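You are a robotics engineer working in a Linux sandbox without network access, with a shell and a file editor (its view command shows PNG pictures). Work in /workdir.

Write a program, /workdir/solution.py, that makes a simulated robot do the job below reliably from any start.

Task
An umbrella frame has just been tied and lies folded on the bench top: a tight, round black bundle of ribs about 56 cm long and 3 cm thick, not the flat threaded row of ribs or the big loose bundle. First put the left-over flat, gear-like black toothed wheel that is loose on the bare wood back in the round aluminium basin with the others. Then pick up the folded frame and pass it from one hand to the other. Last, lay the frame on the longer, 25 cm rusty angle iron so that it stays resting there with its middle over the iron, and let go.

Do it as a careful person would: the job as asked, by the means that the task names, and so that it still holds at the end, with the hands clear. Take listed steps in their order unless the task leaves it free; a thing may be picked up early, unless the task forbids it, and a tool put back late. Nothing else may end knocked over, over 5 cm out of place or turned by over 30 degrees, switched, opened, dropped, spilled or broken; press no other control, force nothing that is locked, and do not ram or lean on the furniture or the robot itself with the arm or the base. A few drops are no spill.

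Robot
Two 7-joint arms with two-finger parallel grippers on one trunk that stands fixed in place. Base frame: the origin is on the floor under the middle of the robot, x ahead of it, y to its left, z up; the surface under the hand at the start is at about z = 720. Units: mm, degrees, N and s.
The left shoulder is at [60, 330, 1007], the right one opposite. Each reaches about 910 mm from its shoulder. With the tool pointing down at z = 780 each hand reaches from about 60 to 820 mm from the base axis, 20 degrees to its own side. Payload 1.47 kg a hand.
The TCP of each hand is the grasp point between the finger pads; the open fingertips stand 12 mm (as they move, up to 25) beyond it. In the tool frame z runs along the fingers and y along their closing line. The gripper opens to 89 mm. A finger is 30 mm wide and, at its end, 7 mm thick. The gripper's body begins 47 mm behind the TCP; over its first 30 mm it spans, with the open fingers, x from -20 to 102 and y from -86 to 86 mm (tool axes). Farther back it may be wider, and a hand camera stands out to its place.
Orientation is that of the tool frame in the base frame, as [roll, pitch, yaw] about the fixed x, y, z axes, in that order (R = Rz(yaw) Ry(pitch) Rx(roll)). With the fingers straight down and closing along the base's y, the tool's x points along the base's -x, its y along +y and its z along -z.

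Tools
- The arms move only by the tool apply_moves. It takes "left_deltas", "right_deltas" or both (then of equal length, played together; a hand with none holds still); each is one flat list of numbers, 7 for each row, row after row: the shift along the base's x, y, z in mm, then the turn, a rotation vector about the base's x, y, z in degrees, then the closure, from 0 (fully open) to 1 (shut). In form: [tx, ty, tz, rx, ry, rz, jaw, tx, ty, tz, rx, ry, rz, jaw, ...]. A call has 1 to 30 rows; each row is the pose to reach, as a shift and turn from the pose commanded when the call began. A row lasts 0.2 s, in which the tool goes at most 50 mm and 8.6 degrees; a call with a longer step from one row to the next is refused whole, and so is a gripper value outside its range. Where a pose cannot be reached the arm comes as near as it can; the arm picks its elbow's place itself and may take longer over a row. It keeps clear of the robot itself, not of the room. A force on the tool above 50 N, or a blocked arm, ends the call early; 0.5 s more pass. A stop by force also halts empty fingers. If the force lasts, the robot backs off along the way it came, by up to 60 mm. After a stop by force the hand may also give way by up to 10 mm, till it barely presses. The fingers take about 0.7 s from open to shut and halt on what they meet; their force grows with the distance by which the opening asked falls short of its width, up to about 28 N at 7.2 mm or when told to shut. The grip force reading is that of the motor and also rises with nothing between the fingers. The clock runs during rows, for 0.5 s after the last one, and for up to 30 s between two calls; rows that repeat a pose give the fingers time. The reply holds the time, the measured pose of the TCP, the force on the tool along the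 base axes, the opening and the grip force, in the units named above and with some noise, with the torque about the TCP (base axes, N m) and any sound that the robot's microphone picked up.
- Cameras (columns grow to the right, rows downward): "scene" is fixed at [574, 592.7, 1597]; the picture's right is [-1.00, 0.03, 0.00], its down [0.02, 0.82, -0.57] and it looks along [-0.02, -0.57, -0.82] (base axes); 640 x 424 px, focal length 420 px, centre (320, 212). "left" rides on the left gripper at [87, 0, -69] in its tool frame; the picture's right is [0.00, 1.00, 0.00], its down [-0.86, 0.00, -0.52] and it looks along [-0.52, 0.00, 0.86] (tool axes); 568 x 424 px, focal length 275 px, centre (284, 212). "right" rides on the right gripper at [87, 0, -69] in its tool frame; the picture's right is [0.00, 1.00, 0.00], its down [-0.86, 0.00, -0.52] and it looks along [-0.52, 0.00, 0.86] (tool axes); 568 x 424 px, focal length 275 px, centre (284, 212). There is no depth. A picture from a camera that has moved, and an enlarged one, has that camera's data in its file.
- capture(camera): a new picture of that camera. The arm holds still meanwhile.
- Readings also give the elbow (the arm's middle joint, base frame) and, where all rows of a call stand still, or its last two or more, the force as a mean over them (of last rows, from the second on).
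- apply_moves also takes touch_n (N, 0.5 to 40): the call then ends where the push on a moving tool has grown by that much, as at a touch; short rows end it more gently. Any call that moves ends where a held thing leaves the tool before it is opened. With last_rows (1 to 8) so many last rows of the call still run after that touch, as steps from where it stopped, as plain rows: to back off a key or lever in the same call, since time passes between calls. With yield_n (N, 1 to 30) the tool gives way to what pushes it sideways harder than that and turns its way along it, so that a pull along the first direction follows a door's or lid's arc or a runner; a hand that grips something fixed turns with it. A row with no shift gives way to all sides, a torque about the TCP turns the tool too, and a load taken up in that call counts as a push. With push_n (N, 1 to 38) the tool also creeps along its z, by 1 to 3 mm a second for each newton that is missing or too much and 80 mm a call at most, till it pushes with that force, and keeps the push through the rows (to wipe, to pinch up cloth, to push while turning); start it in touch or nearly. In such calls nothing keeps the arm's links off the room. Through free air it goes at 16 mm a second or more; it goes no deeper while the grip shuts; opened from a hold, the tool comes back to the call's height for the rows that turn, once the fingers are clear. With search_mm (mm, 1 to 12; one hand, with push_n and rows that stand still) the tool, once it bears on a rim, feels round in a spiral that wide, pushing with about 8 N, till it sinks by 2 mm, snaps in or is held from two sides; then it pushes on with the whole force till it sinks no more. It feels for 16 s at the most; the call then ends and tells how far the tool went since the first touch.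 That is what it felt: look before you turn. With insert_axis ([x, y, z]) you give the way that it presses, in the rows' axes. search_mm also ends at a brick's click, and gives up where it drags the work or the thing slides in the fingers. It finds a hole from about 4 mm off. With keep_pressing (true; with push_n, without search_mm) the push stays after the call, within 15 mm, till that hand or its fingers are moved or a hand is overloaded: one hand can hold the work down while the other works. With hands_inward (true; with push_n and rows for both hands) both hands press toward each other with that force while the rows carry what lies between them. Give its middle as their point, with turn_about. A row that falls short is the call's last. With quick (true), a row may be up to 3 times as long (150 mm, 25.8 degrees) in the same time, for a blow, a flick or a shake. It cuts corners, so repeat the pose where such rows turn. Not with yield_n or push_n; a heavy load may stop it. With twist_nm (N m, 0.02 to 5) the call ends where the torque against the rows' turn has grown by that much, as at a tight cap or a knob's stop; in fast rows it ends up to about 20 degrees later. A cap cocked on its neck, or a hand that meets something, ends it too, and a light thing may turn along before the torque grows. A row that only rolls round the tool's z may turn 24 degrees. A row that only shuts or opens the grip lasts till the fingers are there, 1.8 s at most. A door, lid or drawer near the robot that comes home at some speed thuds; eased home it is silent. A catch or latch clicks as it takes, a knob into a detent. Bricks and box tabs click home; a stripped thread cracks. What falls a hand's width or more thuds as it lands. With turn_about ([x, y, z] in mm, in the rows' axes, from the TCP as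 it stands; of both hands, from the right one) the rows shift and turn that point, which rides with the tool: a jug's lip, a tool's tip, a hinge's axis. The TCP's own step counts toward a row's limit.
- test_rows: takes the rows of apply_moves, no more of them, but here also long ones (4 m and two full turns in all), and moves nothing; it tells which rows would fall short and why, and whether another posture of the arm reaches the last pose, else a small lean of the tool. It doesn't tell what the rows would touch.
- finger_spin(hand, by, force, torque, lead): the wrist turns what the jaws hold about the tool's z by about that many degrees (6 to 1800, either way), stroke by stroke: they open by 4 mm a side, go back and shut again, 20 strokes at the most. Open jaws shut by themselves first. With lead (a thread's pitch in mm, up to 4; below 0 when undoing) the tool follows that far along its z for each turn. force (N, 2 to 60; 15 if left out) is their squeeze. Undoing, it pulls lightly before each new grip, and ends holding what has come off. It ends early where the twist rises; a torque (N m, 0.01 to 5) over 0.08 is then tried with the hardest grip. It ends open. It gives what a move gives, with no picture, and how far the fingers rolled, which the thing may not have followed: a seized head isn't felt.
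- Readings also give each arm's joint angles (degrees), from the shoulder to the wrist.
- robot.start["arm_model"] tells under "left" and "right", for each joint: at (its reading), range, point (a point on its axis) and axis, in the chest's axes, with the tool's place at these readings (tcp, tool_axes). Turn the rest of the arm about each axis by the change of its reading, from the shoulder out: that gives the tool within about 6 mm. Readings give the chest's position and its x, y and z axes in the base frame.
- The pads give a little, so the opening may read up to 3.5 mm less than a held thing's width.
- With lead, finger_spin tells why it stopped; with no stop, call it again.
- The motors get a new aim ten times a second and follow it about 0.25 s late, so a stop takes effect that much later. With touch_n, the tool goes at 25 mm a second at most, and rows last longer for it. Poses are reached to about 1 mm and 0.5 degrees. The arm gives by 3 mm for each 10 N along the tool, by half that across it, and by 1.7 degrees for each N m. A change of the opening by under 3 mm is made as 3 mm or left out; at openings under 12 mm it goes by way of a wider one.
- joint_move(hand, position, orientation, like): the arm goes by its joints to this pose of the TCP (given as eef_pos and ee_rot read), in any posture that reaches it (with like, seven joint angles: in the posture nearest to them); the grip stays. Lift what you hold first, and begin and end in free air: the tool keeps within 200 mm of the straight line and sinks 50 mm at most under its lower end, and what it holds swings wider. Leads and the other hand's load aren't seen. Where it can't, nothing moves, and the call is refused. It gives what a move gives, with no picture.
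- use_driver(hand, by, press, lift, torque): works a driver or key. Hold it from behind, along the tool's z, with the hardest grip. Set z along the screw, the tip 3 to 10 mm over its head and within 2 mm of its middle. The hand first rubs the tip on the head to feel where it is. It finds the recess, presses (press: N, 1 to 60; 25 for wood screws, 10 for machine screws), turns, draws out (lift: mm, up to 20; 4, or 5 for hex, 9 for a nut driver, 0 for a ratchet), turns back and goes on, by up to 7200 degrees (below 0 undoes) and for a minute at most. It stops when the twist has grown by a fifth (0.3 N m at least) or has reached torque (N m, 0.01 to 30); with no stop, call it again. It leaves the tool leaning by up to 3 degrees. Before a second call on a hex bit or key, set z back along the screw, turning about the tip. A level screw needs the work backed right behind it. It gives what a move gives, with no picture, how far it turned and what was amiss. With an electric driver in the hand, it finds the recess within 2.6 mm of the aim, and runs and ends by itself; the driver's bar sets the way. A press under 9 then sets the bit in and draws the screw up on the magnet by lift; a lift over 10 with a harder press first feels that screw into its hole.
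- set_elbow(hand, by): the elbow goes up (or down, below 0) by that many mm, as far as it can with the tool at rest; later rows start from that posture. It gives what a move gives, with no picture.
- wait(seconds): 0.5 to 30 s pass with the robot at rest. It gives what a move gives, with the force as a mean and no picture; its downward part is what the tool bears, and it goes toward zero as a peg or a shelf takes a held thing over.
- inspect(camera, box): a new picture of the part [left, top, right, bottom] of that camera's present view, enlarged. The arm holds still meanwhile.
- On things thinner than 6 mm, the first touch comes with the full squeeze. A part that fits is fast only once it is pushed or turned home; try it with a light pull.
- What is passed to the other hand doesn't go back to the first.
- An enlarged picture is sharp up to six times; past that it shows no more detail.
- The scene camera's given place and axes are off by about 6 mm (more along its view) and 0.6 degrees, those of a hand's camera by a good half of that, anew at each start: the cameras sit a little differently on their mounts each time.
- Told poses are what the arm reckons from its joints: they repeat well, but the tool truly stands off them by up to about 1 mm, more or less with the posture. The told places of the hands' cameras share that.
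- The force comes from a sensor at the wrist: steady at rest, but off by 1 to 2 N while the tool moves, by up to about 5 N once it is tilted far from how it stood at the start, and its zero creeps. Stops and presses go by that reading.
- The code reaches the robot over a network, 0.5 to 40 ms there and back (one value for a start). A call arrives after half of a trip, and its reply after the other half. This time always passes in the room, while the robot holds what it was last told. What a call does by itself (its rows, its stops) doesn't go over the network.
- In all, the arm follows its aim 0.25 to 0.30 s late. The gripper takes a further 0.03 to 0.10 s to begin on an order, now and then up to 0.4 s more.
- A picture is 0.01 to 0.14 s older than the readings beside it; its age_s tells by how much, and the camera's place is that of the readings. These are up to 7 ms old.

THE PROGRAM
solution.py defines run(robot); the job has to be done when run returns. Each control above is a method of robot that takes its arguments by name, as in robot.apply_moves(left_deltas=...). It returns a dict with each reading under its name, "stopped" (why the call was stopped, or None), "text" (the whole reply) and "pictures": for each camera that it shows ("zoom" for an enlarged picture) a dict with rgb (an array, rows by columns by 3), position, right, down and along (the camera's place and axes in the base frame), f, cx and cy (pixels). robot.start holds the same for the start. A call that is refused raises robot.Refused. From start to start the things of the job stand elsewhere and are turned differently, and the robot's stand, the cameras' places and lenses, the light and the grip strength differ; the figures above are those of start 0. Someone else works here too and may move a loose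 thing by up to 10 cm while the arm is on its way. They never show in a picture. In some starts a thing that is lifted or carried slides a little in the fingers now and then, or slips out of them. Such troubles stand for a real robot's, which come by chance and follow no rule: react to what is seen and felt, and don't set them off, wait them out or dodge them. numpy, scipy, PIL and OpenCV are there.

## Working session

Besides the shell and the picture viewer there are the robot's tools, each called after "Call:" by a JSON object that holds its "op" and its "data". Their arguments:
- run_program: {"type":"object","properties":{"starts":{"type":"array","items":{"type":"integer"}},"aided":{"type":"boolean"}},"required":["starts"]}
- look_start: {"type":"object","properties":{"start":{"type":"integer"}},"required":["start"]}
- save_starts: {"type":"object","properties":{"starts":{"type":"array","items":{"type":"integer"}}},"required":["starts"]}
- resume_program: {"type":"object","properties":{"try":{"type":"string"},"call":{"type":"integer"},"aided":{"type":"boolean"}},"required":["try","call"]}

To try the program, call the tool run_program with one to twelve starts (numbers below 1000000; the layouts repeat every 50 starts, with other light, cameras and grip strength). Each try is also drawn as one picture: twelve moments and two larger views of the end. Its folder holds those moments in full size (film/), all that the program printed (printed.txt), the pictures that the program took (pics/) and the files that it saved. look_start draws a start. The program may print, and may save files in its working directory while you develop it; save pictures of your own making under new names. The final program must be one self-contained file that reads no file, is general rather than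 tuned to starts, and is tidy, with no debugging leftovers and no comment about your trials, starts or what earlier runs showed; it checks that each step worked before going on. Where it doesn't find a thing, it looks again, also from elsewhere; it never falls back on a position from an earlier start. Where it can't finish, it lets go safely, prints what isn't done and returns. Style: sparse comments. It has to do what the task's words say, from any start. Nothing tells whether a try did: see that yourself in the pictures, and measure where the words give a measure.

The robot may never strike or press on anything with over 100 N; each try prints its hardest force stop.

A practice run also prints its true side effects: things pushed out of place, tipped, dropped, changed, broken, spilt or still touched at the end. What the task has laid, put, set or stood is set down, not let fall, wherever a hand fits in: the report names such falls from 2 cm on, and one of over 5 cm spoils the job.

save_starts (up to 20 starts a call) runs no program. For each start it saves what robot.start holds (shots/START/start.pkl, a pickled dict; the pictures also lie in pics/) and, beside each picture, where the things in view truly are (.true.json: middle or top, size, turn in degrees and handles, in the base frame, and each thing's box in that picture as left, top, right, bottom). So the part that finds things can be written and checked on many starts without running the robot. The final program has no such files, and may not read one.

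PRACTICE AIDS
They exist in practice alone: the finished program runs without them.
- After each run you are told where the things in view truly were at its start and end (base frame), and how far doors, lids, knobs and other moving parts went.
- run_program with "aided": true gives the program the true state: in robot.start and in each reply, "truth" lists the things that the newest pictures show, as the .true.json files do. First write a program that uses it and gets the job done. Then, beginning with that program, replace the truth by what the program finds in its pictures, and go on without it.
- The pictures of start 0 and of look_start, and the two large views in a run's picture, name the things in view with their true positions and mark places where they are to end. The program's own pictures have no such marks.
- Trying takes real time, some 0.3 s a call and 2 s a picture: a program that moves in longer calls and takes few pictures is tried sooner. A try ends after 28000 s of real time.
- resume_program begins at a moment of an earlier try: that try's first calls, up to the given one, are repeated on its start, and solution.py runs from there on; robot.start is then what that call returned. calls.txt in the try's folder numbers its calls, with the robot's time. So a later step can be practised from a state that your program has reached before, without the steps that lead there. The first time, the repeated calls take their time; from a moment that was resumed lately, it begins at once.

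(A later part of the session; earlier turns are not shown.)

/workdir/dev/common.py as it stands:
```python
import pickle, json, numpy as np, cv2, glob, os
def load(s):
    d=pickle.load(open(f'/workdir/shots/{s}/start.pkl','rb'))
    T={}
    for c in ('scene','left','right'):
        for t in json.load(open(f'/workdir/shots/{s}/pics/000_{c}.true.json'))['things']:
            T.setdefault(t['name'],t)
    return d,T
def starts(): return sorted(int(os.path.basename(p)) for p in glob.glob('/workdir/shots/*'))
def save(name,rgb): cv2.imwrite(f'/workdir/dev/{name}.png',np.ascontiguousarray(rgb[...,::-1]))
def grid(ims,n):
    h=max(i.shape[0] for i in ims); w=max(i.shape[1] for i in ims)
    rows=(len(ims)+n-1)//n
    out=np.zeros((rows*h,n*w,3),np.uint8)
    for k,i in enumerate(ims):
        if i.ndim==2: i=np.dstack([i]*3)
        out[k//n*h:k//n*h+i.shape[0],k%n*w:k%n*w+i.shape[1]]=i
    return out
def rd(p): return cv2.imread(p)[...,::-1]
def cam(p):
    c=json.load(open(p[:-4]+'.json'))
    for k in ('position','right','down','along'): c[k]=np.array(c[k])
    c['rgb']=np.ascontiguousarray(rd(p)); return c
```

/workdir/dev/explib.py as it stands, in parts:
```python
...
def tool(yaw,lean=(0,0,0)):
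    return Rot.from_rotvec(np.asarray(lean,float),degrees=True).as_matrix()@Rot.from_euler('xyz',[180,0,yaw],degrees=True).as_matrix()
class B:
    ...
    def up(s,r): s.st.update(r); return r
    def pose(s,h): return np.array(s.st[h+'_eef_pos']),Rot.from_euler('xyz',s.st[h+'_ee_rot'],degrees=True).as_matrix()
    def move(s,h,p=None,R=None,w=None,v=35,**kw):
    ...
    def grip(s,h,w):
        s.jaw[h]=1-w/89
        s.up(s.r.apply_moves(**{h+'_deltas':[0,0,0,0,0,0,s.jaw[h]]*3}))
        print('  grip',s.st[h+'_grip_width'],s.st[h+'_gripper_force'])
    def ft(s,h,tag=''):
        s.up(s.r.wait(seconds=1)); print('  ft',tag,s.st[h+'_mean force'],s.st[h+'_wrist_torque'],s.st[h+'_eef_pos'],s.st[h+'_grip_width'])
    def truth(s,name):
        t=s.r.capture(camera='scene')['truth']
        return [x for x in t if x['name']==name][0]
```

```bash
cd /workdir/runs/004_start0; sed -e "s/'name': 'folded umbrella frame', //; s/'size': \[560.0, 26.0, 26.0\], //; s/{'name': 'angle iron.*//; s/the force on the tool changed.*got//" printed.txt | head -52
```

```text
  ft empty [-0.09, -0.01, 0.41] [0.0, 0.0, 0.0] [490.7, -170.5, 880.0] 49.9
  grip 26.0 27.9
  ft held [0.05, 0.05, -1.16] [0.0, 0.02, 0.0] [490.2, -170.7, 860.0] 26.0
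{'centre': [490.0, -171.0, 845.0], 'yaw': -90.0, 'tilt': 0, 'foot_top_z': [831.0, 858.0]}
  stop stopped in row 9 (right hand):  21.5 []
  ft touch [0.5, -0.17, 0.23] [0.02, 0.02, 0.0] [683.8, -256.6, 776.5] 26.0
{'centre': [683.0, -257.0, 761.0], 'yaw': -133.0, 'tilt': 0, 'foot_top_z': [746.0, 776.0]}
  grip 49.9 0.1
OBL 0 12 [ 683.18398032 -257.22375558  734.        ] 47.0 {'centre': [684.0, -256.0, 760.0], 'yaw': -133.0, 'tilt': 6, 'foot_top_z': [719.0, 801.0]}
LATER {'centre': [684.0, -256.0, 760.0], 'yaw': -133.0, 'tilt': 6, 'foot_top_z': [719.0, 801.0]} 
  ft empty [-0.02, -0.18, 0.18] [0.02, 0.01, 0.0] [683.7, -255.9, 879.6] 49.9
  grip 26.0 28.3
  ft held [0.06, -0.13, -1.27] [0.04, 0.0, 0.0] [683.9, -256.2, 860.6] 26.0
{'centre': [683.0, -256.0, 845.0], 'yaw': -133.0, 'tilt': 6, 'foot_top_z': [804.0, 886.0]}
  stop stopped in row 8 (right hand):  23.3 []
  ft touch [0.09, -0.19, 0.25] [-0.03, 0.0, -0.01] [667.0, -274.7, 778.3] 26.0
{'centre': [666.0, -275.0, 762.0], 'yaw': -133.0, 'tilt': 6, 'foot_top_z': [720.0, 805.0]}
  grip 50.4 0.0
OBL 0 -12 [ 666.81601968 -274.77624442  734.        ] 47.0 {'centre': [665.0, -276.0, 760.0], 'yaw': -133.0, 'tilt': 6, 'foot_top_z': [719.0, 800.0]}
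LATER {'centre': [665.0, -276.0, 760.0], 'yaw': -133.0, 'tilt': 6, 'foot_top_z': [719.0, 800.0]} 
  ft empty [0.09, -0.23, 0.15] [0.05, 0.04, 0.0] [665.3, -276.5, 879.7] 50.4
  grip 26.0 28.5
  ft held [0.13, 0.0, -1.16] [0.0, 0.04, 0.0] [664.7, -276.0, 859.8] 26.0
{'centre': [664.0, -276.0, 844.0], 'yaw': -133.0, 'tilt': 6, 'foot_top_z': [803.0, 885.0]}
  stop stopped in row 8 (right hand):  23.6 []
  ft touch [0.49, -0.3, 0.23] [-0.01, 0.02, 0.01] [679.0, -252.4, 778.6] 26.0
{'centre': [679.0, -253.0, 763.0], 'yaw': -108.0, 'tilt': 6, 'foot_top_z': [721.0, 804.0]}
  grip 49.9 0.0
OBL 25 15 [ 679.63525492 -251.73415226  734.        ] 72.0 {'centre': [681.0, -251.0, 759.0], 'yaw': -108.0, 'tilt': 6, 'foot_top_z': [718.0, 800.0]}
LATER {'centre': [681.0, -251.0, 759.0], 'yaw': -108.0, 'tilt': 6, 'foot_top_z': [718.0, 800.0]} 
  ft empty [0.03, -0.03, 0.01] [-0.01, 0.01, 0.01] [681.2, -251.4, 880.4] 49.9
  grip 26.0 27.8
  ft held [-0.06, 0.04, -1.27] [0.0, 0.03, 0.0] [680.8, -250.5, 859.4] 26.0
{'centre': [680.0, -250.0, 844.0], 'yaw': -108.0, 'tilt': 6, 'foot_top_z': [803.0, 885.0]}
  stop stopped in row 10 (right hand):  20.3 []
  ft touch [0.49, 0.21, 0.15] [-0.03, 0.0, 0.01] [674.6, -250.4, 775.3] 26.0
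{'centre': [675.0, -250.0, 760.0], 'yaw': -88.0, 'tilt': 5, 'foot_top_z': [722.0, 798.0]}
  grip 49.9 0.0
OBL 45 15 [ 674.47650755 -251.00913759  734.        ] 92.0 {'centre': [676.0, -250.0, 759.0], 'yaw': -87.0, 'tilt': 8, 'foot_top_z': [718.0, 801.0]}
LATER {'centre': [676.0, -250.0, 759.0], 'yaw': -87.0, 'tilt': 8, 'foot_top_z': [718.0, 801.0]} 
  ft empty [0.04, 0.11, 0.3] [-0.04, 0.02, 0.0] [676.3, -250.8, 880.4] 49.9
  grip 26.4 27.7
  ft held [0.11, 0.13, -1.49] [-0.03, 0.05, 0.0] [675.8, -250.8, 859.1] 26.4
{'centre': [676.0, -251.0, 844.0], 'yaw': -87.0, 'tilt': 7, 'foot_top_z': [803.0, 884.0]}
  stop stopped in row 9 (right hand):  20.9 []
  ft touch [0.43, 0.3, 0.31] [-0.03, 0.02, 0.0] [670.7, -251.9, 775.9] 26.4
{'centre': [671.0, -252.0, 760.0], 'yaw': -73.0, 'tilt': 7, 'foot_top_z': [722.0, 799.0]}
  grip 49.5 0.0
OBL 60 15 [ 670.61442443 -251.65542866  734.        ] 107.0 {'centre': [672.0, -252.0, 760.0], 'yaw': -73.0, 'tilt': 11, 'foot_top_z': [718.0, 802.0]}
LATER {'centre': [672.0, -252.0, 760.0], 'yaw': -73.0, 'tilt': 11, 'foot_top_z': [718.0, 802.0]} 
  ft empty [0.16, 0.06, 0.02] [-0.02, 0.06, 0.0] [672.2, -251.9, 880.1] 49.5
  grip 27.3 27.6
```

View /workdir/runs/004_start0/film.png

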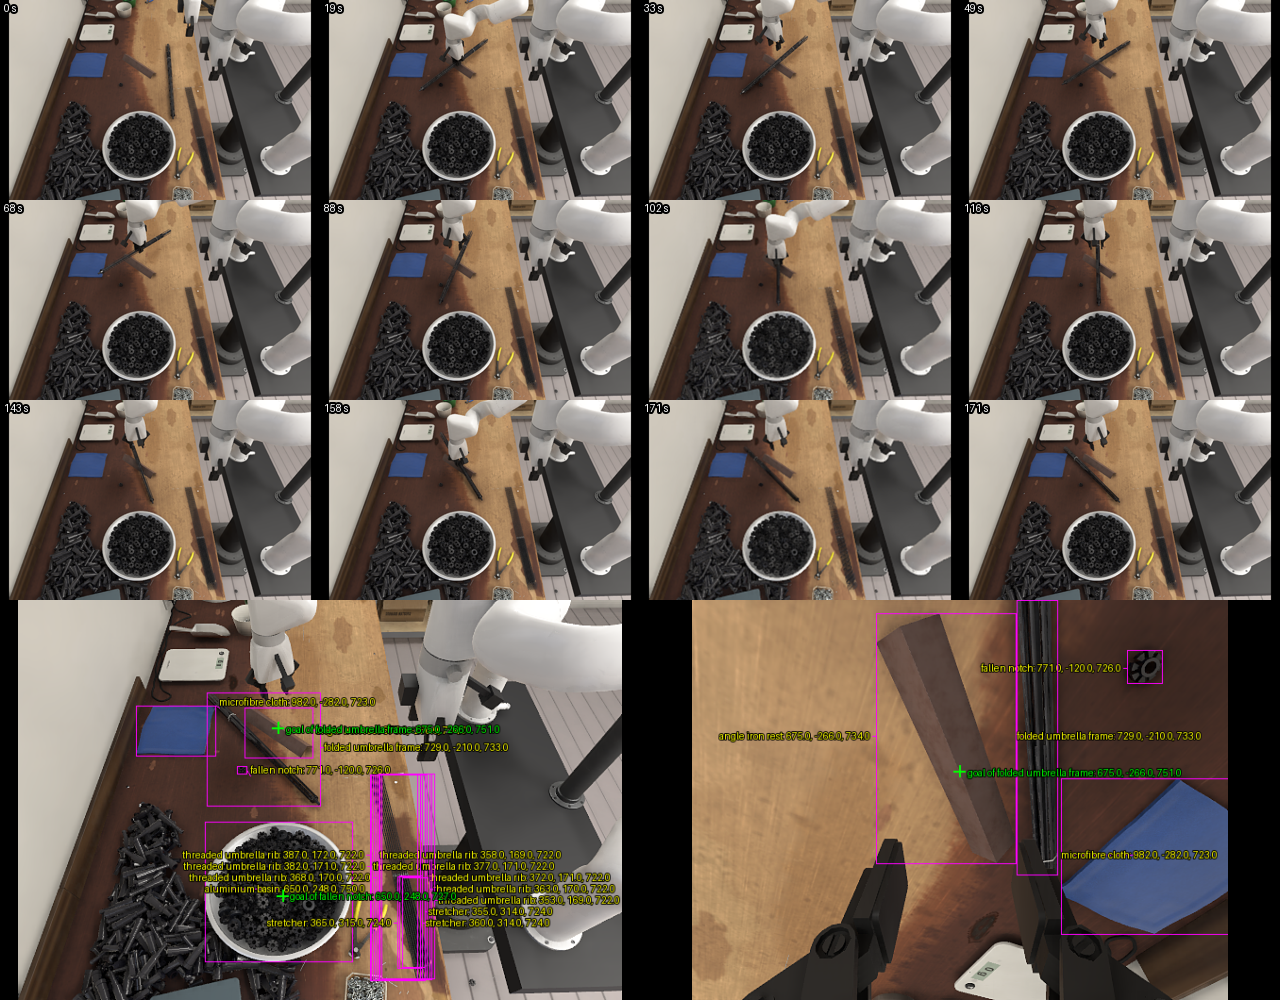

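```bash
cd /workdir; cat dev/explib.py - > solution.py <<'E'
def run(robot):
    b=B(robot); h='right'
    ir=b.truth('angle iron rest')
    n=np.array(b.truth('fallen notch')['centre'])
    ba=np.array(b.truth('aluminium basin')['centre'])
    b.move(h,[400,-400,1000])
    h='left'
    b.move(h,[n[0],n[1],860],tool(180),w=50)
    robot.capture(camera=h)
    b.move(h,[n[0],n[1],760],tool(180),w=50)
    b.move(h,[n[0],n[1],735],touch_n=3,v=3); b.ft(h,'bench')
    b.move(h,[n[0],n[1],747.5])
    robot.capture(camera=h)
    b.grip(h,0)
    b.move(h,[n[0],n[1],860]); robot.capture(camera=h)
    b.move(h,[ba[0],ba[1],860]); robot.capture(camera=h)
    b.move(h,[ba[0],ba[1],830]); 
    b.move(h,[ba[0],ba[1],745],touch_n=2,v=3); b.ft(h,'basin'); robot.capture(camera=h)
    print(b.truth('fallen notch'))
    b.grip(h,34)
    b.move(h,[ba[0],ba[1],880]); r=robot.capture(camera=h)
    print(b.truth('fallen notch'))
    b.move(h,[400,300,1000])
    h='right'
    b.move(h,[480,-200,950],tool(90),w=60)
    f=b.truth('folded umbrella frame')
    c=np.array(f['centre']); y=90
    b.move(h,[c[0],c[1],880],tool(y),w=50)
    b.move(h,[c[0],c[1],c[2]+15.5])
    b.grip(h,0)
    b.move(h,[c[0],c[1],860],v=20)
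    robot.capture(camera=h)
    a=(ir['yaw']-90)%180
    u=np.array([np.cos(np.radians(a)),np.sin(np.radians(a)),0]); t=np.cross([0,0,1],u)
    first=True
    for off in (6,3,0,-3,-6,-9):
        p=np.array(ir['centre'])+u*off
        b.move(h,[p[0],p[1],860],tool(a))
        b.move(h,[p[0],p[1],790])
        b.move(h,[p[0],p[1],755],touch_n=2,v=2)
        b.grip(h,50)
        robot.wait(seconds=3)
        print('OFF',off,p,a,b.truth('folded umbrella frame'))
        b.ft(h)
        robot.capture(camera=h)
        b.grip(h,0)
        b.move(h,[p[0],p[1],860])
        b.move(h,[c[0],c[1],860],tool(90))
        b.move(h,[c[0],c[1],750]); b.grip(h,50); b.move(h,[c[0],c[1],800])
        c=np.array(b.truth('folded umbrella frame')['centre'])
        b.move(h,[c[0],c[1],c[2]+15.5]); b.grip(h,0); b.move(h,[c[0],c[1],860],v=20)
    p=np.array(ir['centre'])
    b.move(h,[p[0],p[1],860],tool(a+90))
    b.move(h,[p[0],p[1],790])
    b.move(h,[p[0],p[1],755],touch_n=2,v=2)
    print('ALONG',b.truth('folded umbrella frame'))
    b.grip(h,50); b.move(h,[p[0],p[1],860])
    robot.wait(seconds=3)
    print('ALONG',b.truth('folded umbrella frame'))
E
```

```text
(no output)
```

Call:
{"op": "run_program", "data": {"starts": [4], "aided": true}}

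```text
start 4: the program ran to its end; ended at 199 s after 149 calls; force stops 0; side effects: none; picture: runs/005_start4/film.png
truly, at the start (base frame, mm): fallen notch middle [587.0, -14.0, 726.0], turned 177.0 degrees; aluminium basin middle [600.0, 248.0, 750.0], turned -90.0 degrees; folded umbrella frame middle [440.0, -170.0, 733.0], turned -90.0 degrees; angle iron rest middle [662.0, -274.0, 734.0], turned 160.0 degrees; threaded umbrella rib middle [337.0, 172.0, 722.0], turned 95.0 degrees; threaded umbrella rib middle [332.0, 171.0, 722.0], turned 95.0 degrees; threaded umbrella rib middle [327.0, 171.0, 722.0], turned 95.0 degrees; threaded umbrella rib middle [322.0, 171.0, 722.0], turned 95.0 degrees; threaded umbrella rib middle [318.0, 170.0, 722.0], turned 95.0 degrees; threaded umbrella rib middle [313.0, 170.0, 722.0], turned 95.0 degrees; threaded umbrella rib middle [308.0, 169.0, 722.0], turned 95.0 degrees; threaded umbrella rib middle [303.0, 169.0, 722.0], turned 95.0 degrees; stretcher middle [325.0, 315.0, 724.0], turned to -0.0 degrees (shut 0.0, open 165.0); stretcher middle [320.0, 315.0, 724.0], turned to -0.0 degrees (shut 0.0, open 165.0); yellow long-shanked nippers middle [425.0, 326.0, 725.0], turned -107.0 degrees; stretcher middle [315.0, 315.0, 724.0], turned to -0.0 degrees (shut 0.0, open 165.0)
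truly, at the end (base frame, mm): fallen notch middle [653.0, 27.0, 726.0], turned -164.0 degrees; aluminium basin middle [600.0, 248.0, 750.0], turned -90.0 degrees; folded umbrella frame middle [642.0, -327.0, 733.0], turned -22.0 degrees; angle iron rest middle [662.0, -274.0, 734.0], turned 160.0 degrees; yellow long-shanked nippers middle [425.0, 326.0, 725.0], turned -107.0 degrees; handle of the yellow long-shanked nippers middle [395.0, 331.0, 725.0], turned to 15.0 degrees (shut 0.0, open 15.0); stretcher middle [325.0, 315.0, 724.0], turned to -0.0 degrees (shut 0.0, open 165.0); stretcher middle [320.0, 315.0, 724.0], turned to -0.0 degrees (shut 0.0, open 165.0); stretcher middle [315.0, 315.0, 724.0], turned to -0.0 degrees (shut 0.0, open 165.0); stretcher middle [310.0, 314.0, 724.0], turned to -0.0 degrees (shut 0.0, open 165.0); stretcher middle [305.0, 314.0, 724.0], turned to -0.0 degrees (shut 0.0, open 165.0); stretcher middle [300.0, 313.0, 724.0], turned to -0.0 degrees (shut 0.0, open 165.0); stretcher middle [296.0, 313.0, 724.0], turned to -0.0 degrees (shut 0.0, open 165.0); stretcher middle [291.0, 313.0, 724.0], turned to -0.0 degrees (shut 0.0, open 165.0); microfibre cloth middle [932.0, -282.0, 723.0], its own corners [[833.0, -179.0, 725.0], [828.0, -376.0, 723.0], [1026.0, -382.0, 723.0], [1031.0, -185.0, 724.0]], 100% lying open; threaded umbrella rib middle [337.0, 172.0, 722.0], turned 95.0 degrees
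truly, parts that move: stretcher turns from 0 (shut) to 165 (open) degrees: -0 at the start, -0 to -0 on the way, -0 at the end; stretcher turns from 0 (shut) to 165 (open) degrees: -0 at the start, -0 to -0 on the way, -0 at the end; stretcher turns from 0 (shut) to 165 (open) degrees: -0 at the start, -0 to -0 on the way, -0 at the end; handle of the yellow long-shanked nippers turns from 0 (shut) to 15 (open) degrees: 15 at the start, 15 to 15 on the way, 15 at the end; stretcher turns from 0 (shut) to 165 (open) degrees: -0 at the start, -0 to -0 on the way, -0 at the end; stretcher turns from 0 (shut) to 165 (open) degrees: -0 at the start, -0 to -0 on the way, -0 at the end; stretcher turns from 0 (shut) to 165 (open) degrees: -0 at the start, -0 to -0 on the way, -0 at the end; stretcher turns from 0 (shut) to 165 (open) degrees: -0 at the start, -0 to -0 on the way, -0 at the end
the commanded pose now lies on the row's line, as far along as the tool got 21.6 []
  grip 50.0 0.1
OFF 0 [ 662. -274.  734.] 70.0 {'name': 'folded umbrella frame', 'centre': [662.0, -275.0, 761.0], 'size': [560.0, 26.0, 26.0], 'yaw': -110.0, 'tilt': 6, 'foot_top_z': [719.0, 803.0]}
  ft  [0.05, -0.14, -0.07] [0.03, 0.03, -0.01] [661.1, -274.4, 775.5] 50.0
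  grip 26.0 27.6
  grip 50.0 0.1
  grip 26.0 27.9
  stop stopped in row 9 (right hand): the force on the tool changed by as much as was asked; the commanded pose now lies on the row's line, as far along as the tool got 21.7 []
  grip 50.0 0.1
OFF -3 [ 660.97393957 -276.81907786  734.        ] 70.0 {'name': 'folded umbrella frame', 'centre': [661.0, -277.0, 761.0], 'size': [560.0, 26.0, 26.0], 'yaw': -110.0, 'tilt': 6, 'foot_top_z': [719.0, 803.0]}
  ft  [-0.05, 0.14, -0.06] [0.0, -0.03, 0.0] [660.8, -276.5, 776.7] 50.0
  grip 26.0 27.4
  grip 50.0 0.1
  grip 26.0 27.9
  stop stopped in row 9 (right hand): the force on the tool changed by as much as was asked; the commanded pose now lies on the row's line, as far along as the tool got 21.8 []
  grip 50.0 0.1
OFF -6 [ 659.94787914 -279.63815572  734.        ] 70.0 {'name': 'folded umbrella frame', 'centre': [660.0, -280.0, 760.0], 'size': [560.0, 26.0, 26.0], 'yaw': -110.0, 'tilt': 6, 'foot_top_z': [719.0, 802.0]}
  ft  [-0.21, -0.25, -0.04] [0.01, -0.05, 0.0] [660.1, -279.5, 776.8] 50.0
  grip 26.0 27.7
  grip 50.4 0.1
  grip 26.0 27.8
  stop stopped in row 10 (right hand): the force on the tool changed by as much as was asked; the commanded pose now lies on the row's line, as far along as the tool got 21.8 []
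  grip 50.0 0.1
OFF -9 [ 658.92181871 -282.45723359  734.        ] 70.0 {'name': 'folded umbrella frame', 'centre': [659.0, -284.0, 760.0], 'size': [560.0, 26.0, 26.0], 'yaw': -110.0, 'tilt': 6, 'foot_top_z': [719.0, 801.0]}
  ft  [-0.24, -0.11, -0.41] [0.05, 0.0, -0.01] [659.0, -282.7, 776.8] 50.0
  grip 26.0 28.0
  grip 50.4 0.0
  grip 26.0 27.9
  stop stopped in row 10 (right hand): the force on the tool changed by as much as was asked; the commanded pose now lies on the row's line, as far along as the tool got 21.8 []
ALONG {'name': 'folded umbrella frame', 'centre': [662.0, -275.0, 761.0], 'size': [560.0, 26.0, 26.0], 'yaw': -20.0, 'tilt': 0, 'foot_top_z': [748.0, 775.0]}
  grip 50.4 0.8
ALONG {'name': 'folded umbrella frame', 'centre': [642.0, -327.0, 733.0], 'size': [560.0, 26.0, 26.0], 'yaw': -22.0, 'tilt': 90, 'foot_top_z': [720.0, 746.0]}
```

```bash
cd /workdir/runs/005_start4; sed -e "s/'name': 'folded umbrella frame', //; s/'size': \[560.0, 26.0, 26.0\], //; s/{'name': 'angle iron.*//; s/the force on the tool changed.*got//" printed.txt | head -24; ls pics | grep -E 'left.png|right.png' | tr '\n' ' '; cd ../../dev; python3 -c "
from common import *
ps=sorted(glob.glob('../runs/005_start4/pics/*left.png'))[1:]+sorted(glob.glob('../runs/005_start4/pics/*right.png'))[1:7]
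save('g1',cv2.resize(grid([rd(p) for p in ps],4),None,fx=.75,fy=.75,interpolation=cv2.INTER_AREA))"
```

```text
  stop stopped in row 9 (left hand):  7.7 []
  ft bench [-0.09, -0.03, 0.07] [0.0, -0.02, 0.01] [586.2, -14.0, 742.8] 50.0
  grip 0.0 21.3
  stop stopped in row 19 (left hand):  36.2 []
  ft basin [-0.17, -0.15, 0.7] [-0.02, -0.03, 0.0] [600.4, 248.3, 781.4] 0.0
{'name': 'fallen notch', 'centre': [653.0, 27.0, 726.0], 'size': [24.0, 24.0, 13.0], 'yaw': -164.0, 'tilt': 0, 'foot_top_z': [720.0, 733.0]}
  grip 33.6 0.1
{'name': 'fallen notch', 'centre': [653.0, 27.0, 726.0], 'size': [24.0, 24.0, 13.0], 'yaw': -164.0, 'tilt': 0, 'foot_top_z': [720.0, 733.0]}
  grip 26.0 28.1
  stop stopped in row 9 (right hand):  21.7 []
  grip 50.0 0.0
OFF 6 [ 664.05212086 -268.36184428  734.        ] 70.0 {'centre': [665.0, -268.0, 760.0], 'yaw': -110.0, 'tilt': 6, 'foot_top_z': [719.0, 802.0]}
  ft  [-0.15, -0.35, -0.13] [0.04, -0.07, 0.0] [664.1, -269.0, 776.7] 50.0
  grip 26.0 27.9
  grip 50.0 0.1
  grip 26.0 27.2
  stop stopped in row 10 (right hand):  20.9 []
  grip 50.0 0.1
OFF 3 [ 663.02606043 -271.18092214  734.        ] 70.0 {'centre': [664.0, -271.0, 761.0], 'yaw': -110.0, 'tilt': 6, 'foot_top_z': [719.0, 803.0]}
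  ft  [0.12, -0.36, -0.51] [0.06, 0.05, 0.0] [662.2, -271.3, 775.8] 50.0
  grip 26.0 27.6
  grip 50.0 0.1
  grip 26.0 27.9
  stop stopped in row 10 (right hand):  21.6 []
000_left.png 000_right.png 006_left.png 012_left.png 016_left.png 018_left.png 024_left.png 028_left.png 039_right.png 048_right.png 069_right.png 090_right.png 111_right.png 131_right.png 151_right.png 
```

View /workdir/dev/g1.png

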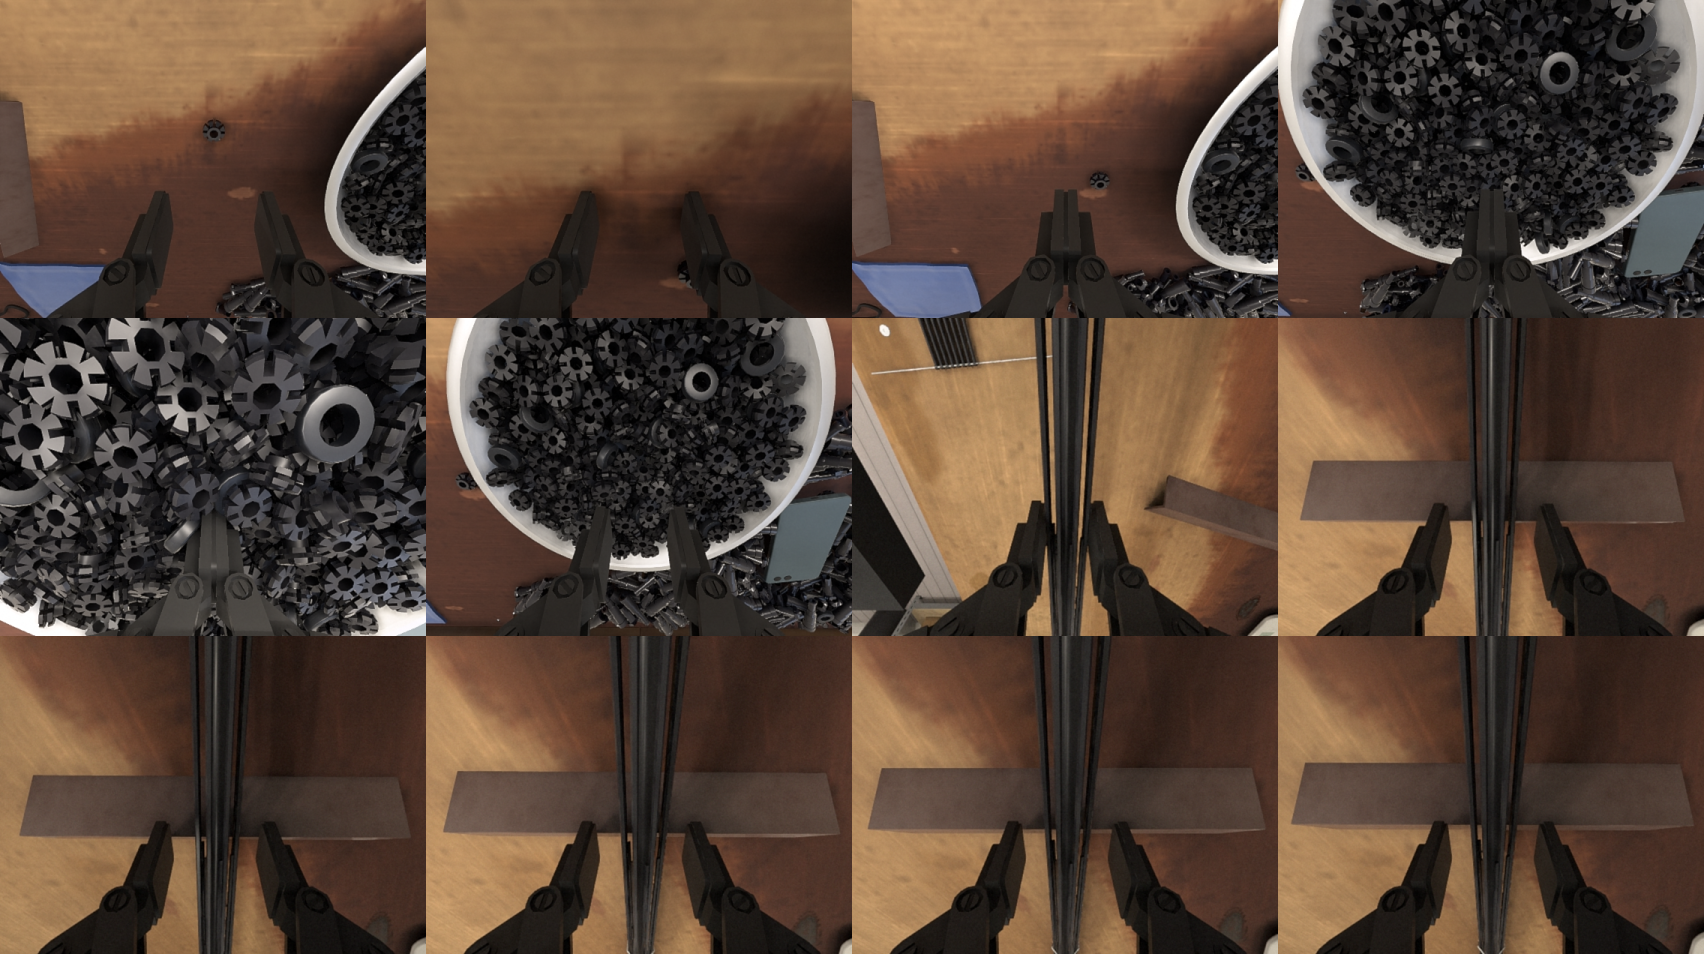

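```bash
cd /workdir/dev; cat >> common.py <<'E'
def project(c,P):
    d=np.asarray(P,float)-c['position']; z=d@c['along']
    return np.stack([c['cx']+c['f']*(d@c['right'])/z, c['cy']+c['f']*(d@c['down'])/z],-1),z
def ortho(c,z,x0=200,x1=1150,y0=-750,y1=550,res=2):
    X,Y=np.meshgrid(np.arange(x0,x1,res),np.arange(y0,y1,res),indexing='ij')
    uv,d=project(c,np.dstack([X,Y,np.full(X.shape,z)]))
    uv=(uv-.5).astype(np.float32); uv[d<1]=-9
    return cv2.remap(c['rgb'],uv[...,0],uv[...,1],cv2.INTER_LINEAR)
E
python3 -c "
from common import *
ims=[]
for s in (2,9,12,4):
  d,T=load(s)
  for c in ('scene','right'):
    o=ortho(d['pictures'][c],728,res=2.5)
    f=cv2.GaussianBlur(o.astype(np.float32),(0,0),1)+4
    L=np.log(f)
    a=L[...,0]-L[...,1]; b=L[...,1]-L[...,2]
    ims+= [o,np.clip(np.dstack([a*350,a*0+(a+b)*200,b*350]),0,255).astype(np.uint8)]
save('g1',cv2.resize(grid(ims,4),None,fx=.85,fy=.85,interpolation=cv2.INTER_AREA))
"
```

```text
(no output)
```

View /workdir/dev/g1.png

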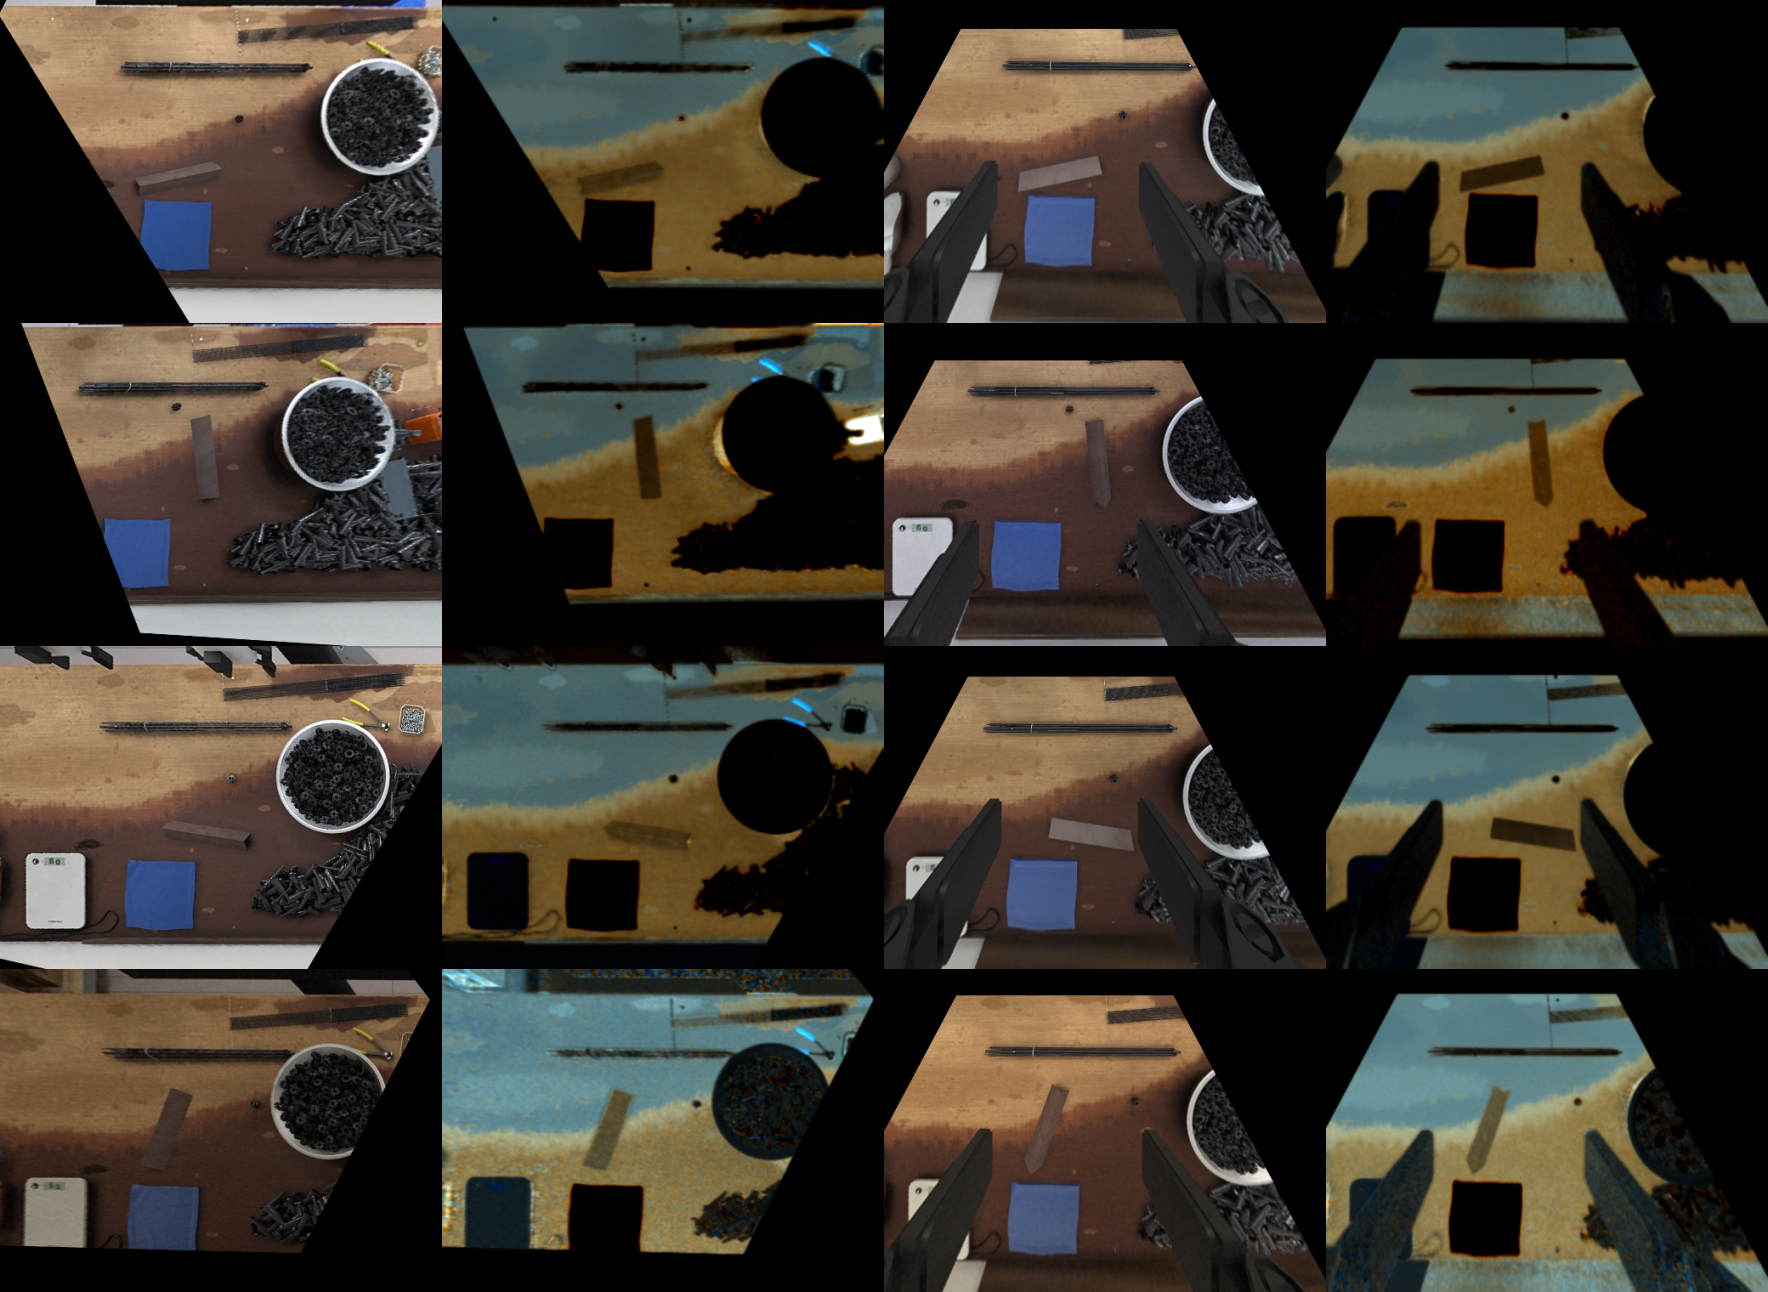

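```bash
cd /workdir; cat dev/explib.py - > solution.py <<'E'
def both(b,pl,pr):
    dl=np.array(pl)-b.pose('left')[0]; dr=np.array(pr)-b.pose('right')[0]
    n=int(max(np.linalg.norm(dl),np.linalg.norm(dr))/40)+1
    r=b.up(b.r.apply_moves(left_deltas=[float(x) for k in range(1,n+1) for x in [*(dl*k/n),0,0,0,0]],right_deltas=[float(x) for k in range(1,n+1) for x in [*(dr*k/n),0,0,0,0]]))
    print(r['stopped'],r['left_eef_pos'],r['right_eef_pos'],[k for k in r if 'short' in k])
def run(robot):
    b=B(robot)
    both(b,[360,80,1100],[360,-340,1100])
    robot.capture(camera='left'); robot.capture(camera='right')
    both(b,[590,150,1050],[610,-270,1050])
    robot.capture(camera='left'); robot.capture(camera='right')
E
```

```text
(no output)
```

```bash
cd /workdir/dev; python3 -c "
from common import *
np.set_printoptions(precision=2,suppress=True,linewidth=200)
rows=[]
for s in starts():
  d,T=load(s); b=np.array(T['aluminium basin']['centre'])
  ir=T['angle iron rest']; u=np.array([np.cos(np.radians(ir['yaw'])),np.sin(np.radians(ir['yaw'])),0])
  for c in ('scene','right'):
    C=d['pictures'][c]; f=cv2.GaussianBlur(C['rgb'].astype(np.float32),(0,0),1)+4; L=np.log(f)
    def smp(P):
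        uv,_=project(C,P); uv=uv.astype(int); ok=(uv[:,0]>=0)&(uv[:,0]<f.shape[1])&(uv[:,1]>=0)&(uv[:,1]<424); uv=uv[ok]
        if not len(uv): return [np.nan]*3
        v=np.median(L[uv[:,1],uv[:,0]],0); return [v[0]-v[2],v[0]-v[1],v.mean()]
    t=np.linspace(-1,1,21)[:,None]
    rows.append(smp(np.array([b[0]-120,b[1]-500,720])+t*[0,150,0])+smp(np.array([b[0]+200,b[1]-340,720])+t*[40,50,0])+smp(np.array(ir['centre'])+[0,0,8]+t*u*100)+smp(np.array(T['folded umbrella frame']['centre'])+t*[0,150,0])+smp(np.array([b[0]+332,b[1]-530,720])+t*[50,50,0]))
R=np.array(rows)
print('light, dark, iron, frame, cloth : R/B, R/G, lum')
for k in (0,1):
  for q in (0,10,50,90,100): print(k,q,np.nanpercentile(R[k::2],q,axis=0))
  D=R[k::2]-np.tile(R[k::2,:3],5)
  for q in (0,10,50,90,100): print(' rel',q,np.nanpercentile(D,q,axis=0))
"
```

```text
light, dark, iron, frame, cloth : R/B, R/G, lum
0 0 [ 0.41  0.17  4.06  0.33  0.26  3.72  0.18  0.13  3.91 -0.02 -0.01  3.59 -1.07 -0.49  4.18]
0 10 [ 0.46  0.2   4.66  0.39  0.29  4.03  0.21  0.17  4.19  0.02  0.02  3.79 -1.   -0.45  4.27]
0 50 [ 0.56  0.24  4.85  0.48  0.33  4.13  0.34  0.22  4.4   0.16  0.1   4.09 -0.87 -0.36  4.43]
0 90 [ 0.65  0.28  4.98  0.58  0.4   4.26  0.51  0.33  4.77  0.51  0.23  4.52 -0.62 -0.21  4.59]
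0 100 [ 0.73  0.38  5.08  0.68  0.49  4.43  0.7   0.39  4.88  0.61  0.28  4.86 -0.45 -0.14  4.68]
 rel 0 [ 0.    0.    0.   -0.14  0.06 -0.83 -0.37 -0.11 -0.82 -0.47 -0.19 -1.22 -1.61 -0.74 -0.6 ]
 rel 10 [ 0.    0.    0.   -0.11  0.09 -0.79 -0.25 -0.03 -0.68 -0.47 -0.17 -1.07 -1.56 -0.7  -0.53]
 rel 50 [ 0.    0.    0.   -0.06  0.11 -0.72 -0.22 -0.01 -0.43 -0.4  -0.14 -0.76 -1.41 -0.59 -0.4 ]
 rel 90 [ 0.    0.    0.   -0.03  0.13 -0.64 -0.06  0.04 -0.09 -0.14 -0.05 -0.24 -1.15 -0.44 -0.18]
 rel 100 [ 0.    0.    0.   -0.02  0.14  0.07  0.08  0.12  0.43  0.03 -0.01  0.81 -1.09 -0.4   0.39]
1 0 [ 0.42  0.16  4.66  0.14  0.07  3.61  0.1   0.11  4.25 -0.13 -0.04  3.5  -0.85 -0.3   4.45]
1 10 [ 0.46  0.2   4.72  0.21  0.12  3.8   0.14  0.13  4.34 -0.06 -0.01  3.75 -0.72 -0.27  4.52]
1 50 [ 0.57  0.24  4.91  0.51  0.37  4.08  0.3   0.21  4.55  0.02  0.03  3.99 -0.59 -0.2   4.63]
1 90 [ 0.65  0.28  5.01  0.62  0.42  4.21  0.37  0.25  4.72  0.15  0.1   4.19 -0.5  -0.17  4.8 ]
1 100 [ 0.68  0.29  5.07  0.66  0.44  4.34  0.41  0.27  4.94  0.24  0.17  4.29 -0.49 -0.15  4.88]
 rel 0 [ 0.    0.    0.   -0.42 -0.16 -1.25 -0.38 -0.1  -0.67 -0.6  -0.24 -1.4  -1.31 -0.54 -0.32]
 rel 10 [ 0.    0.    0.   -0.37 -0.13 -1.14 -0.35 -0.08 -0.52 -0.58 -0.23 -1.11 -1.22 -0.47 -0.31]
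 rel 50 [ 0.    0.    0.   -0.03  0.14 -0.81 -0.29 -0.03 -0.34 -0.53 -0.2  -0.91 -1.17 -0.45 -0.24]
 rel 90 [ 0.    0.    0.   -0.02  0.15 -0.72 -0.24 -0.01 -0.18 -0.46 -0.16 -0.74 -1.12 -0.42 -0.18]
 rel 100 [ 0.    0.    0.   -0.01  0.15 -0.5  -0.19  0.03 -0.03 -0.34 -0.11 -0.67 -1.06 -0.4  -0.14]
```

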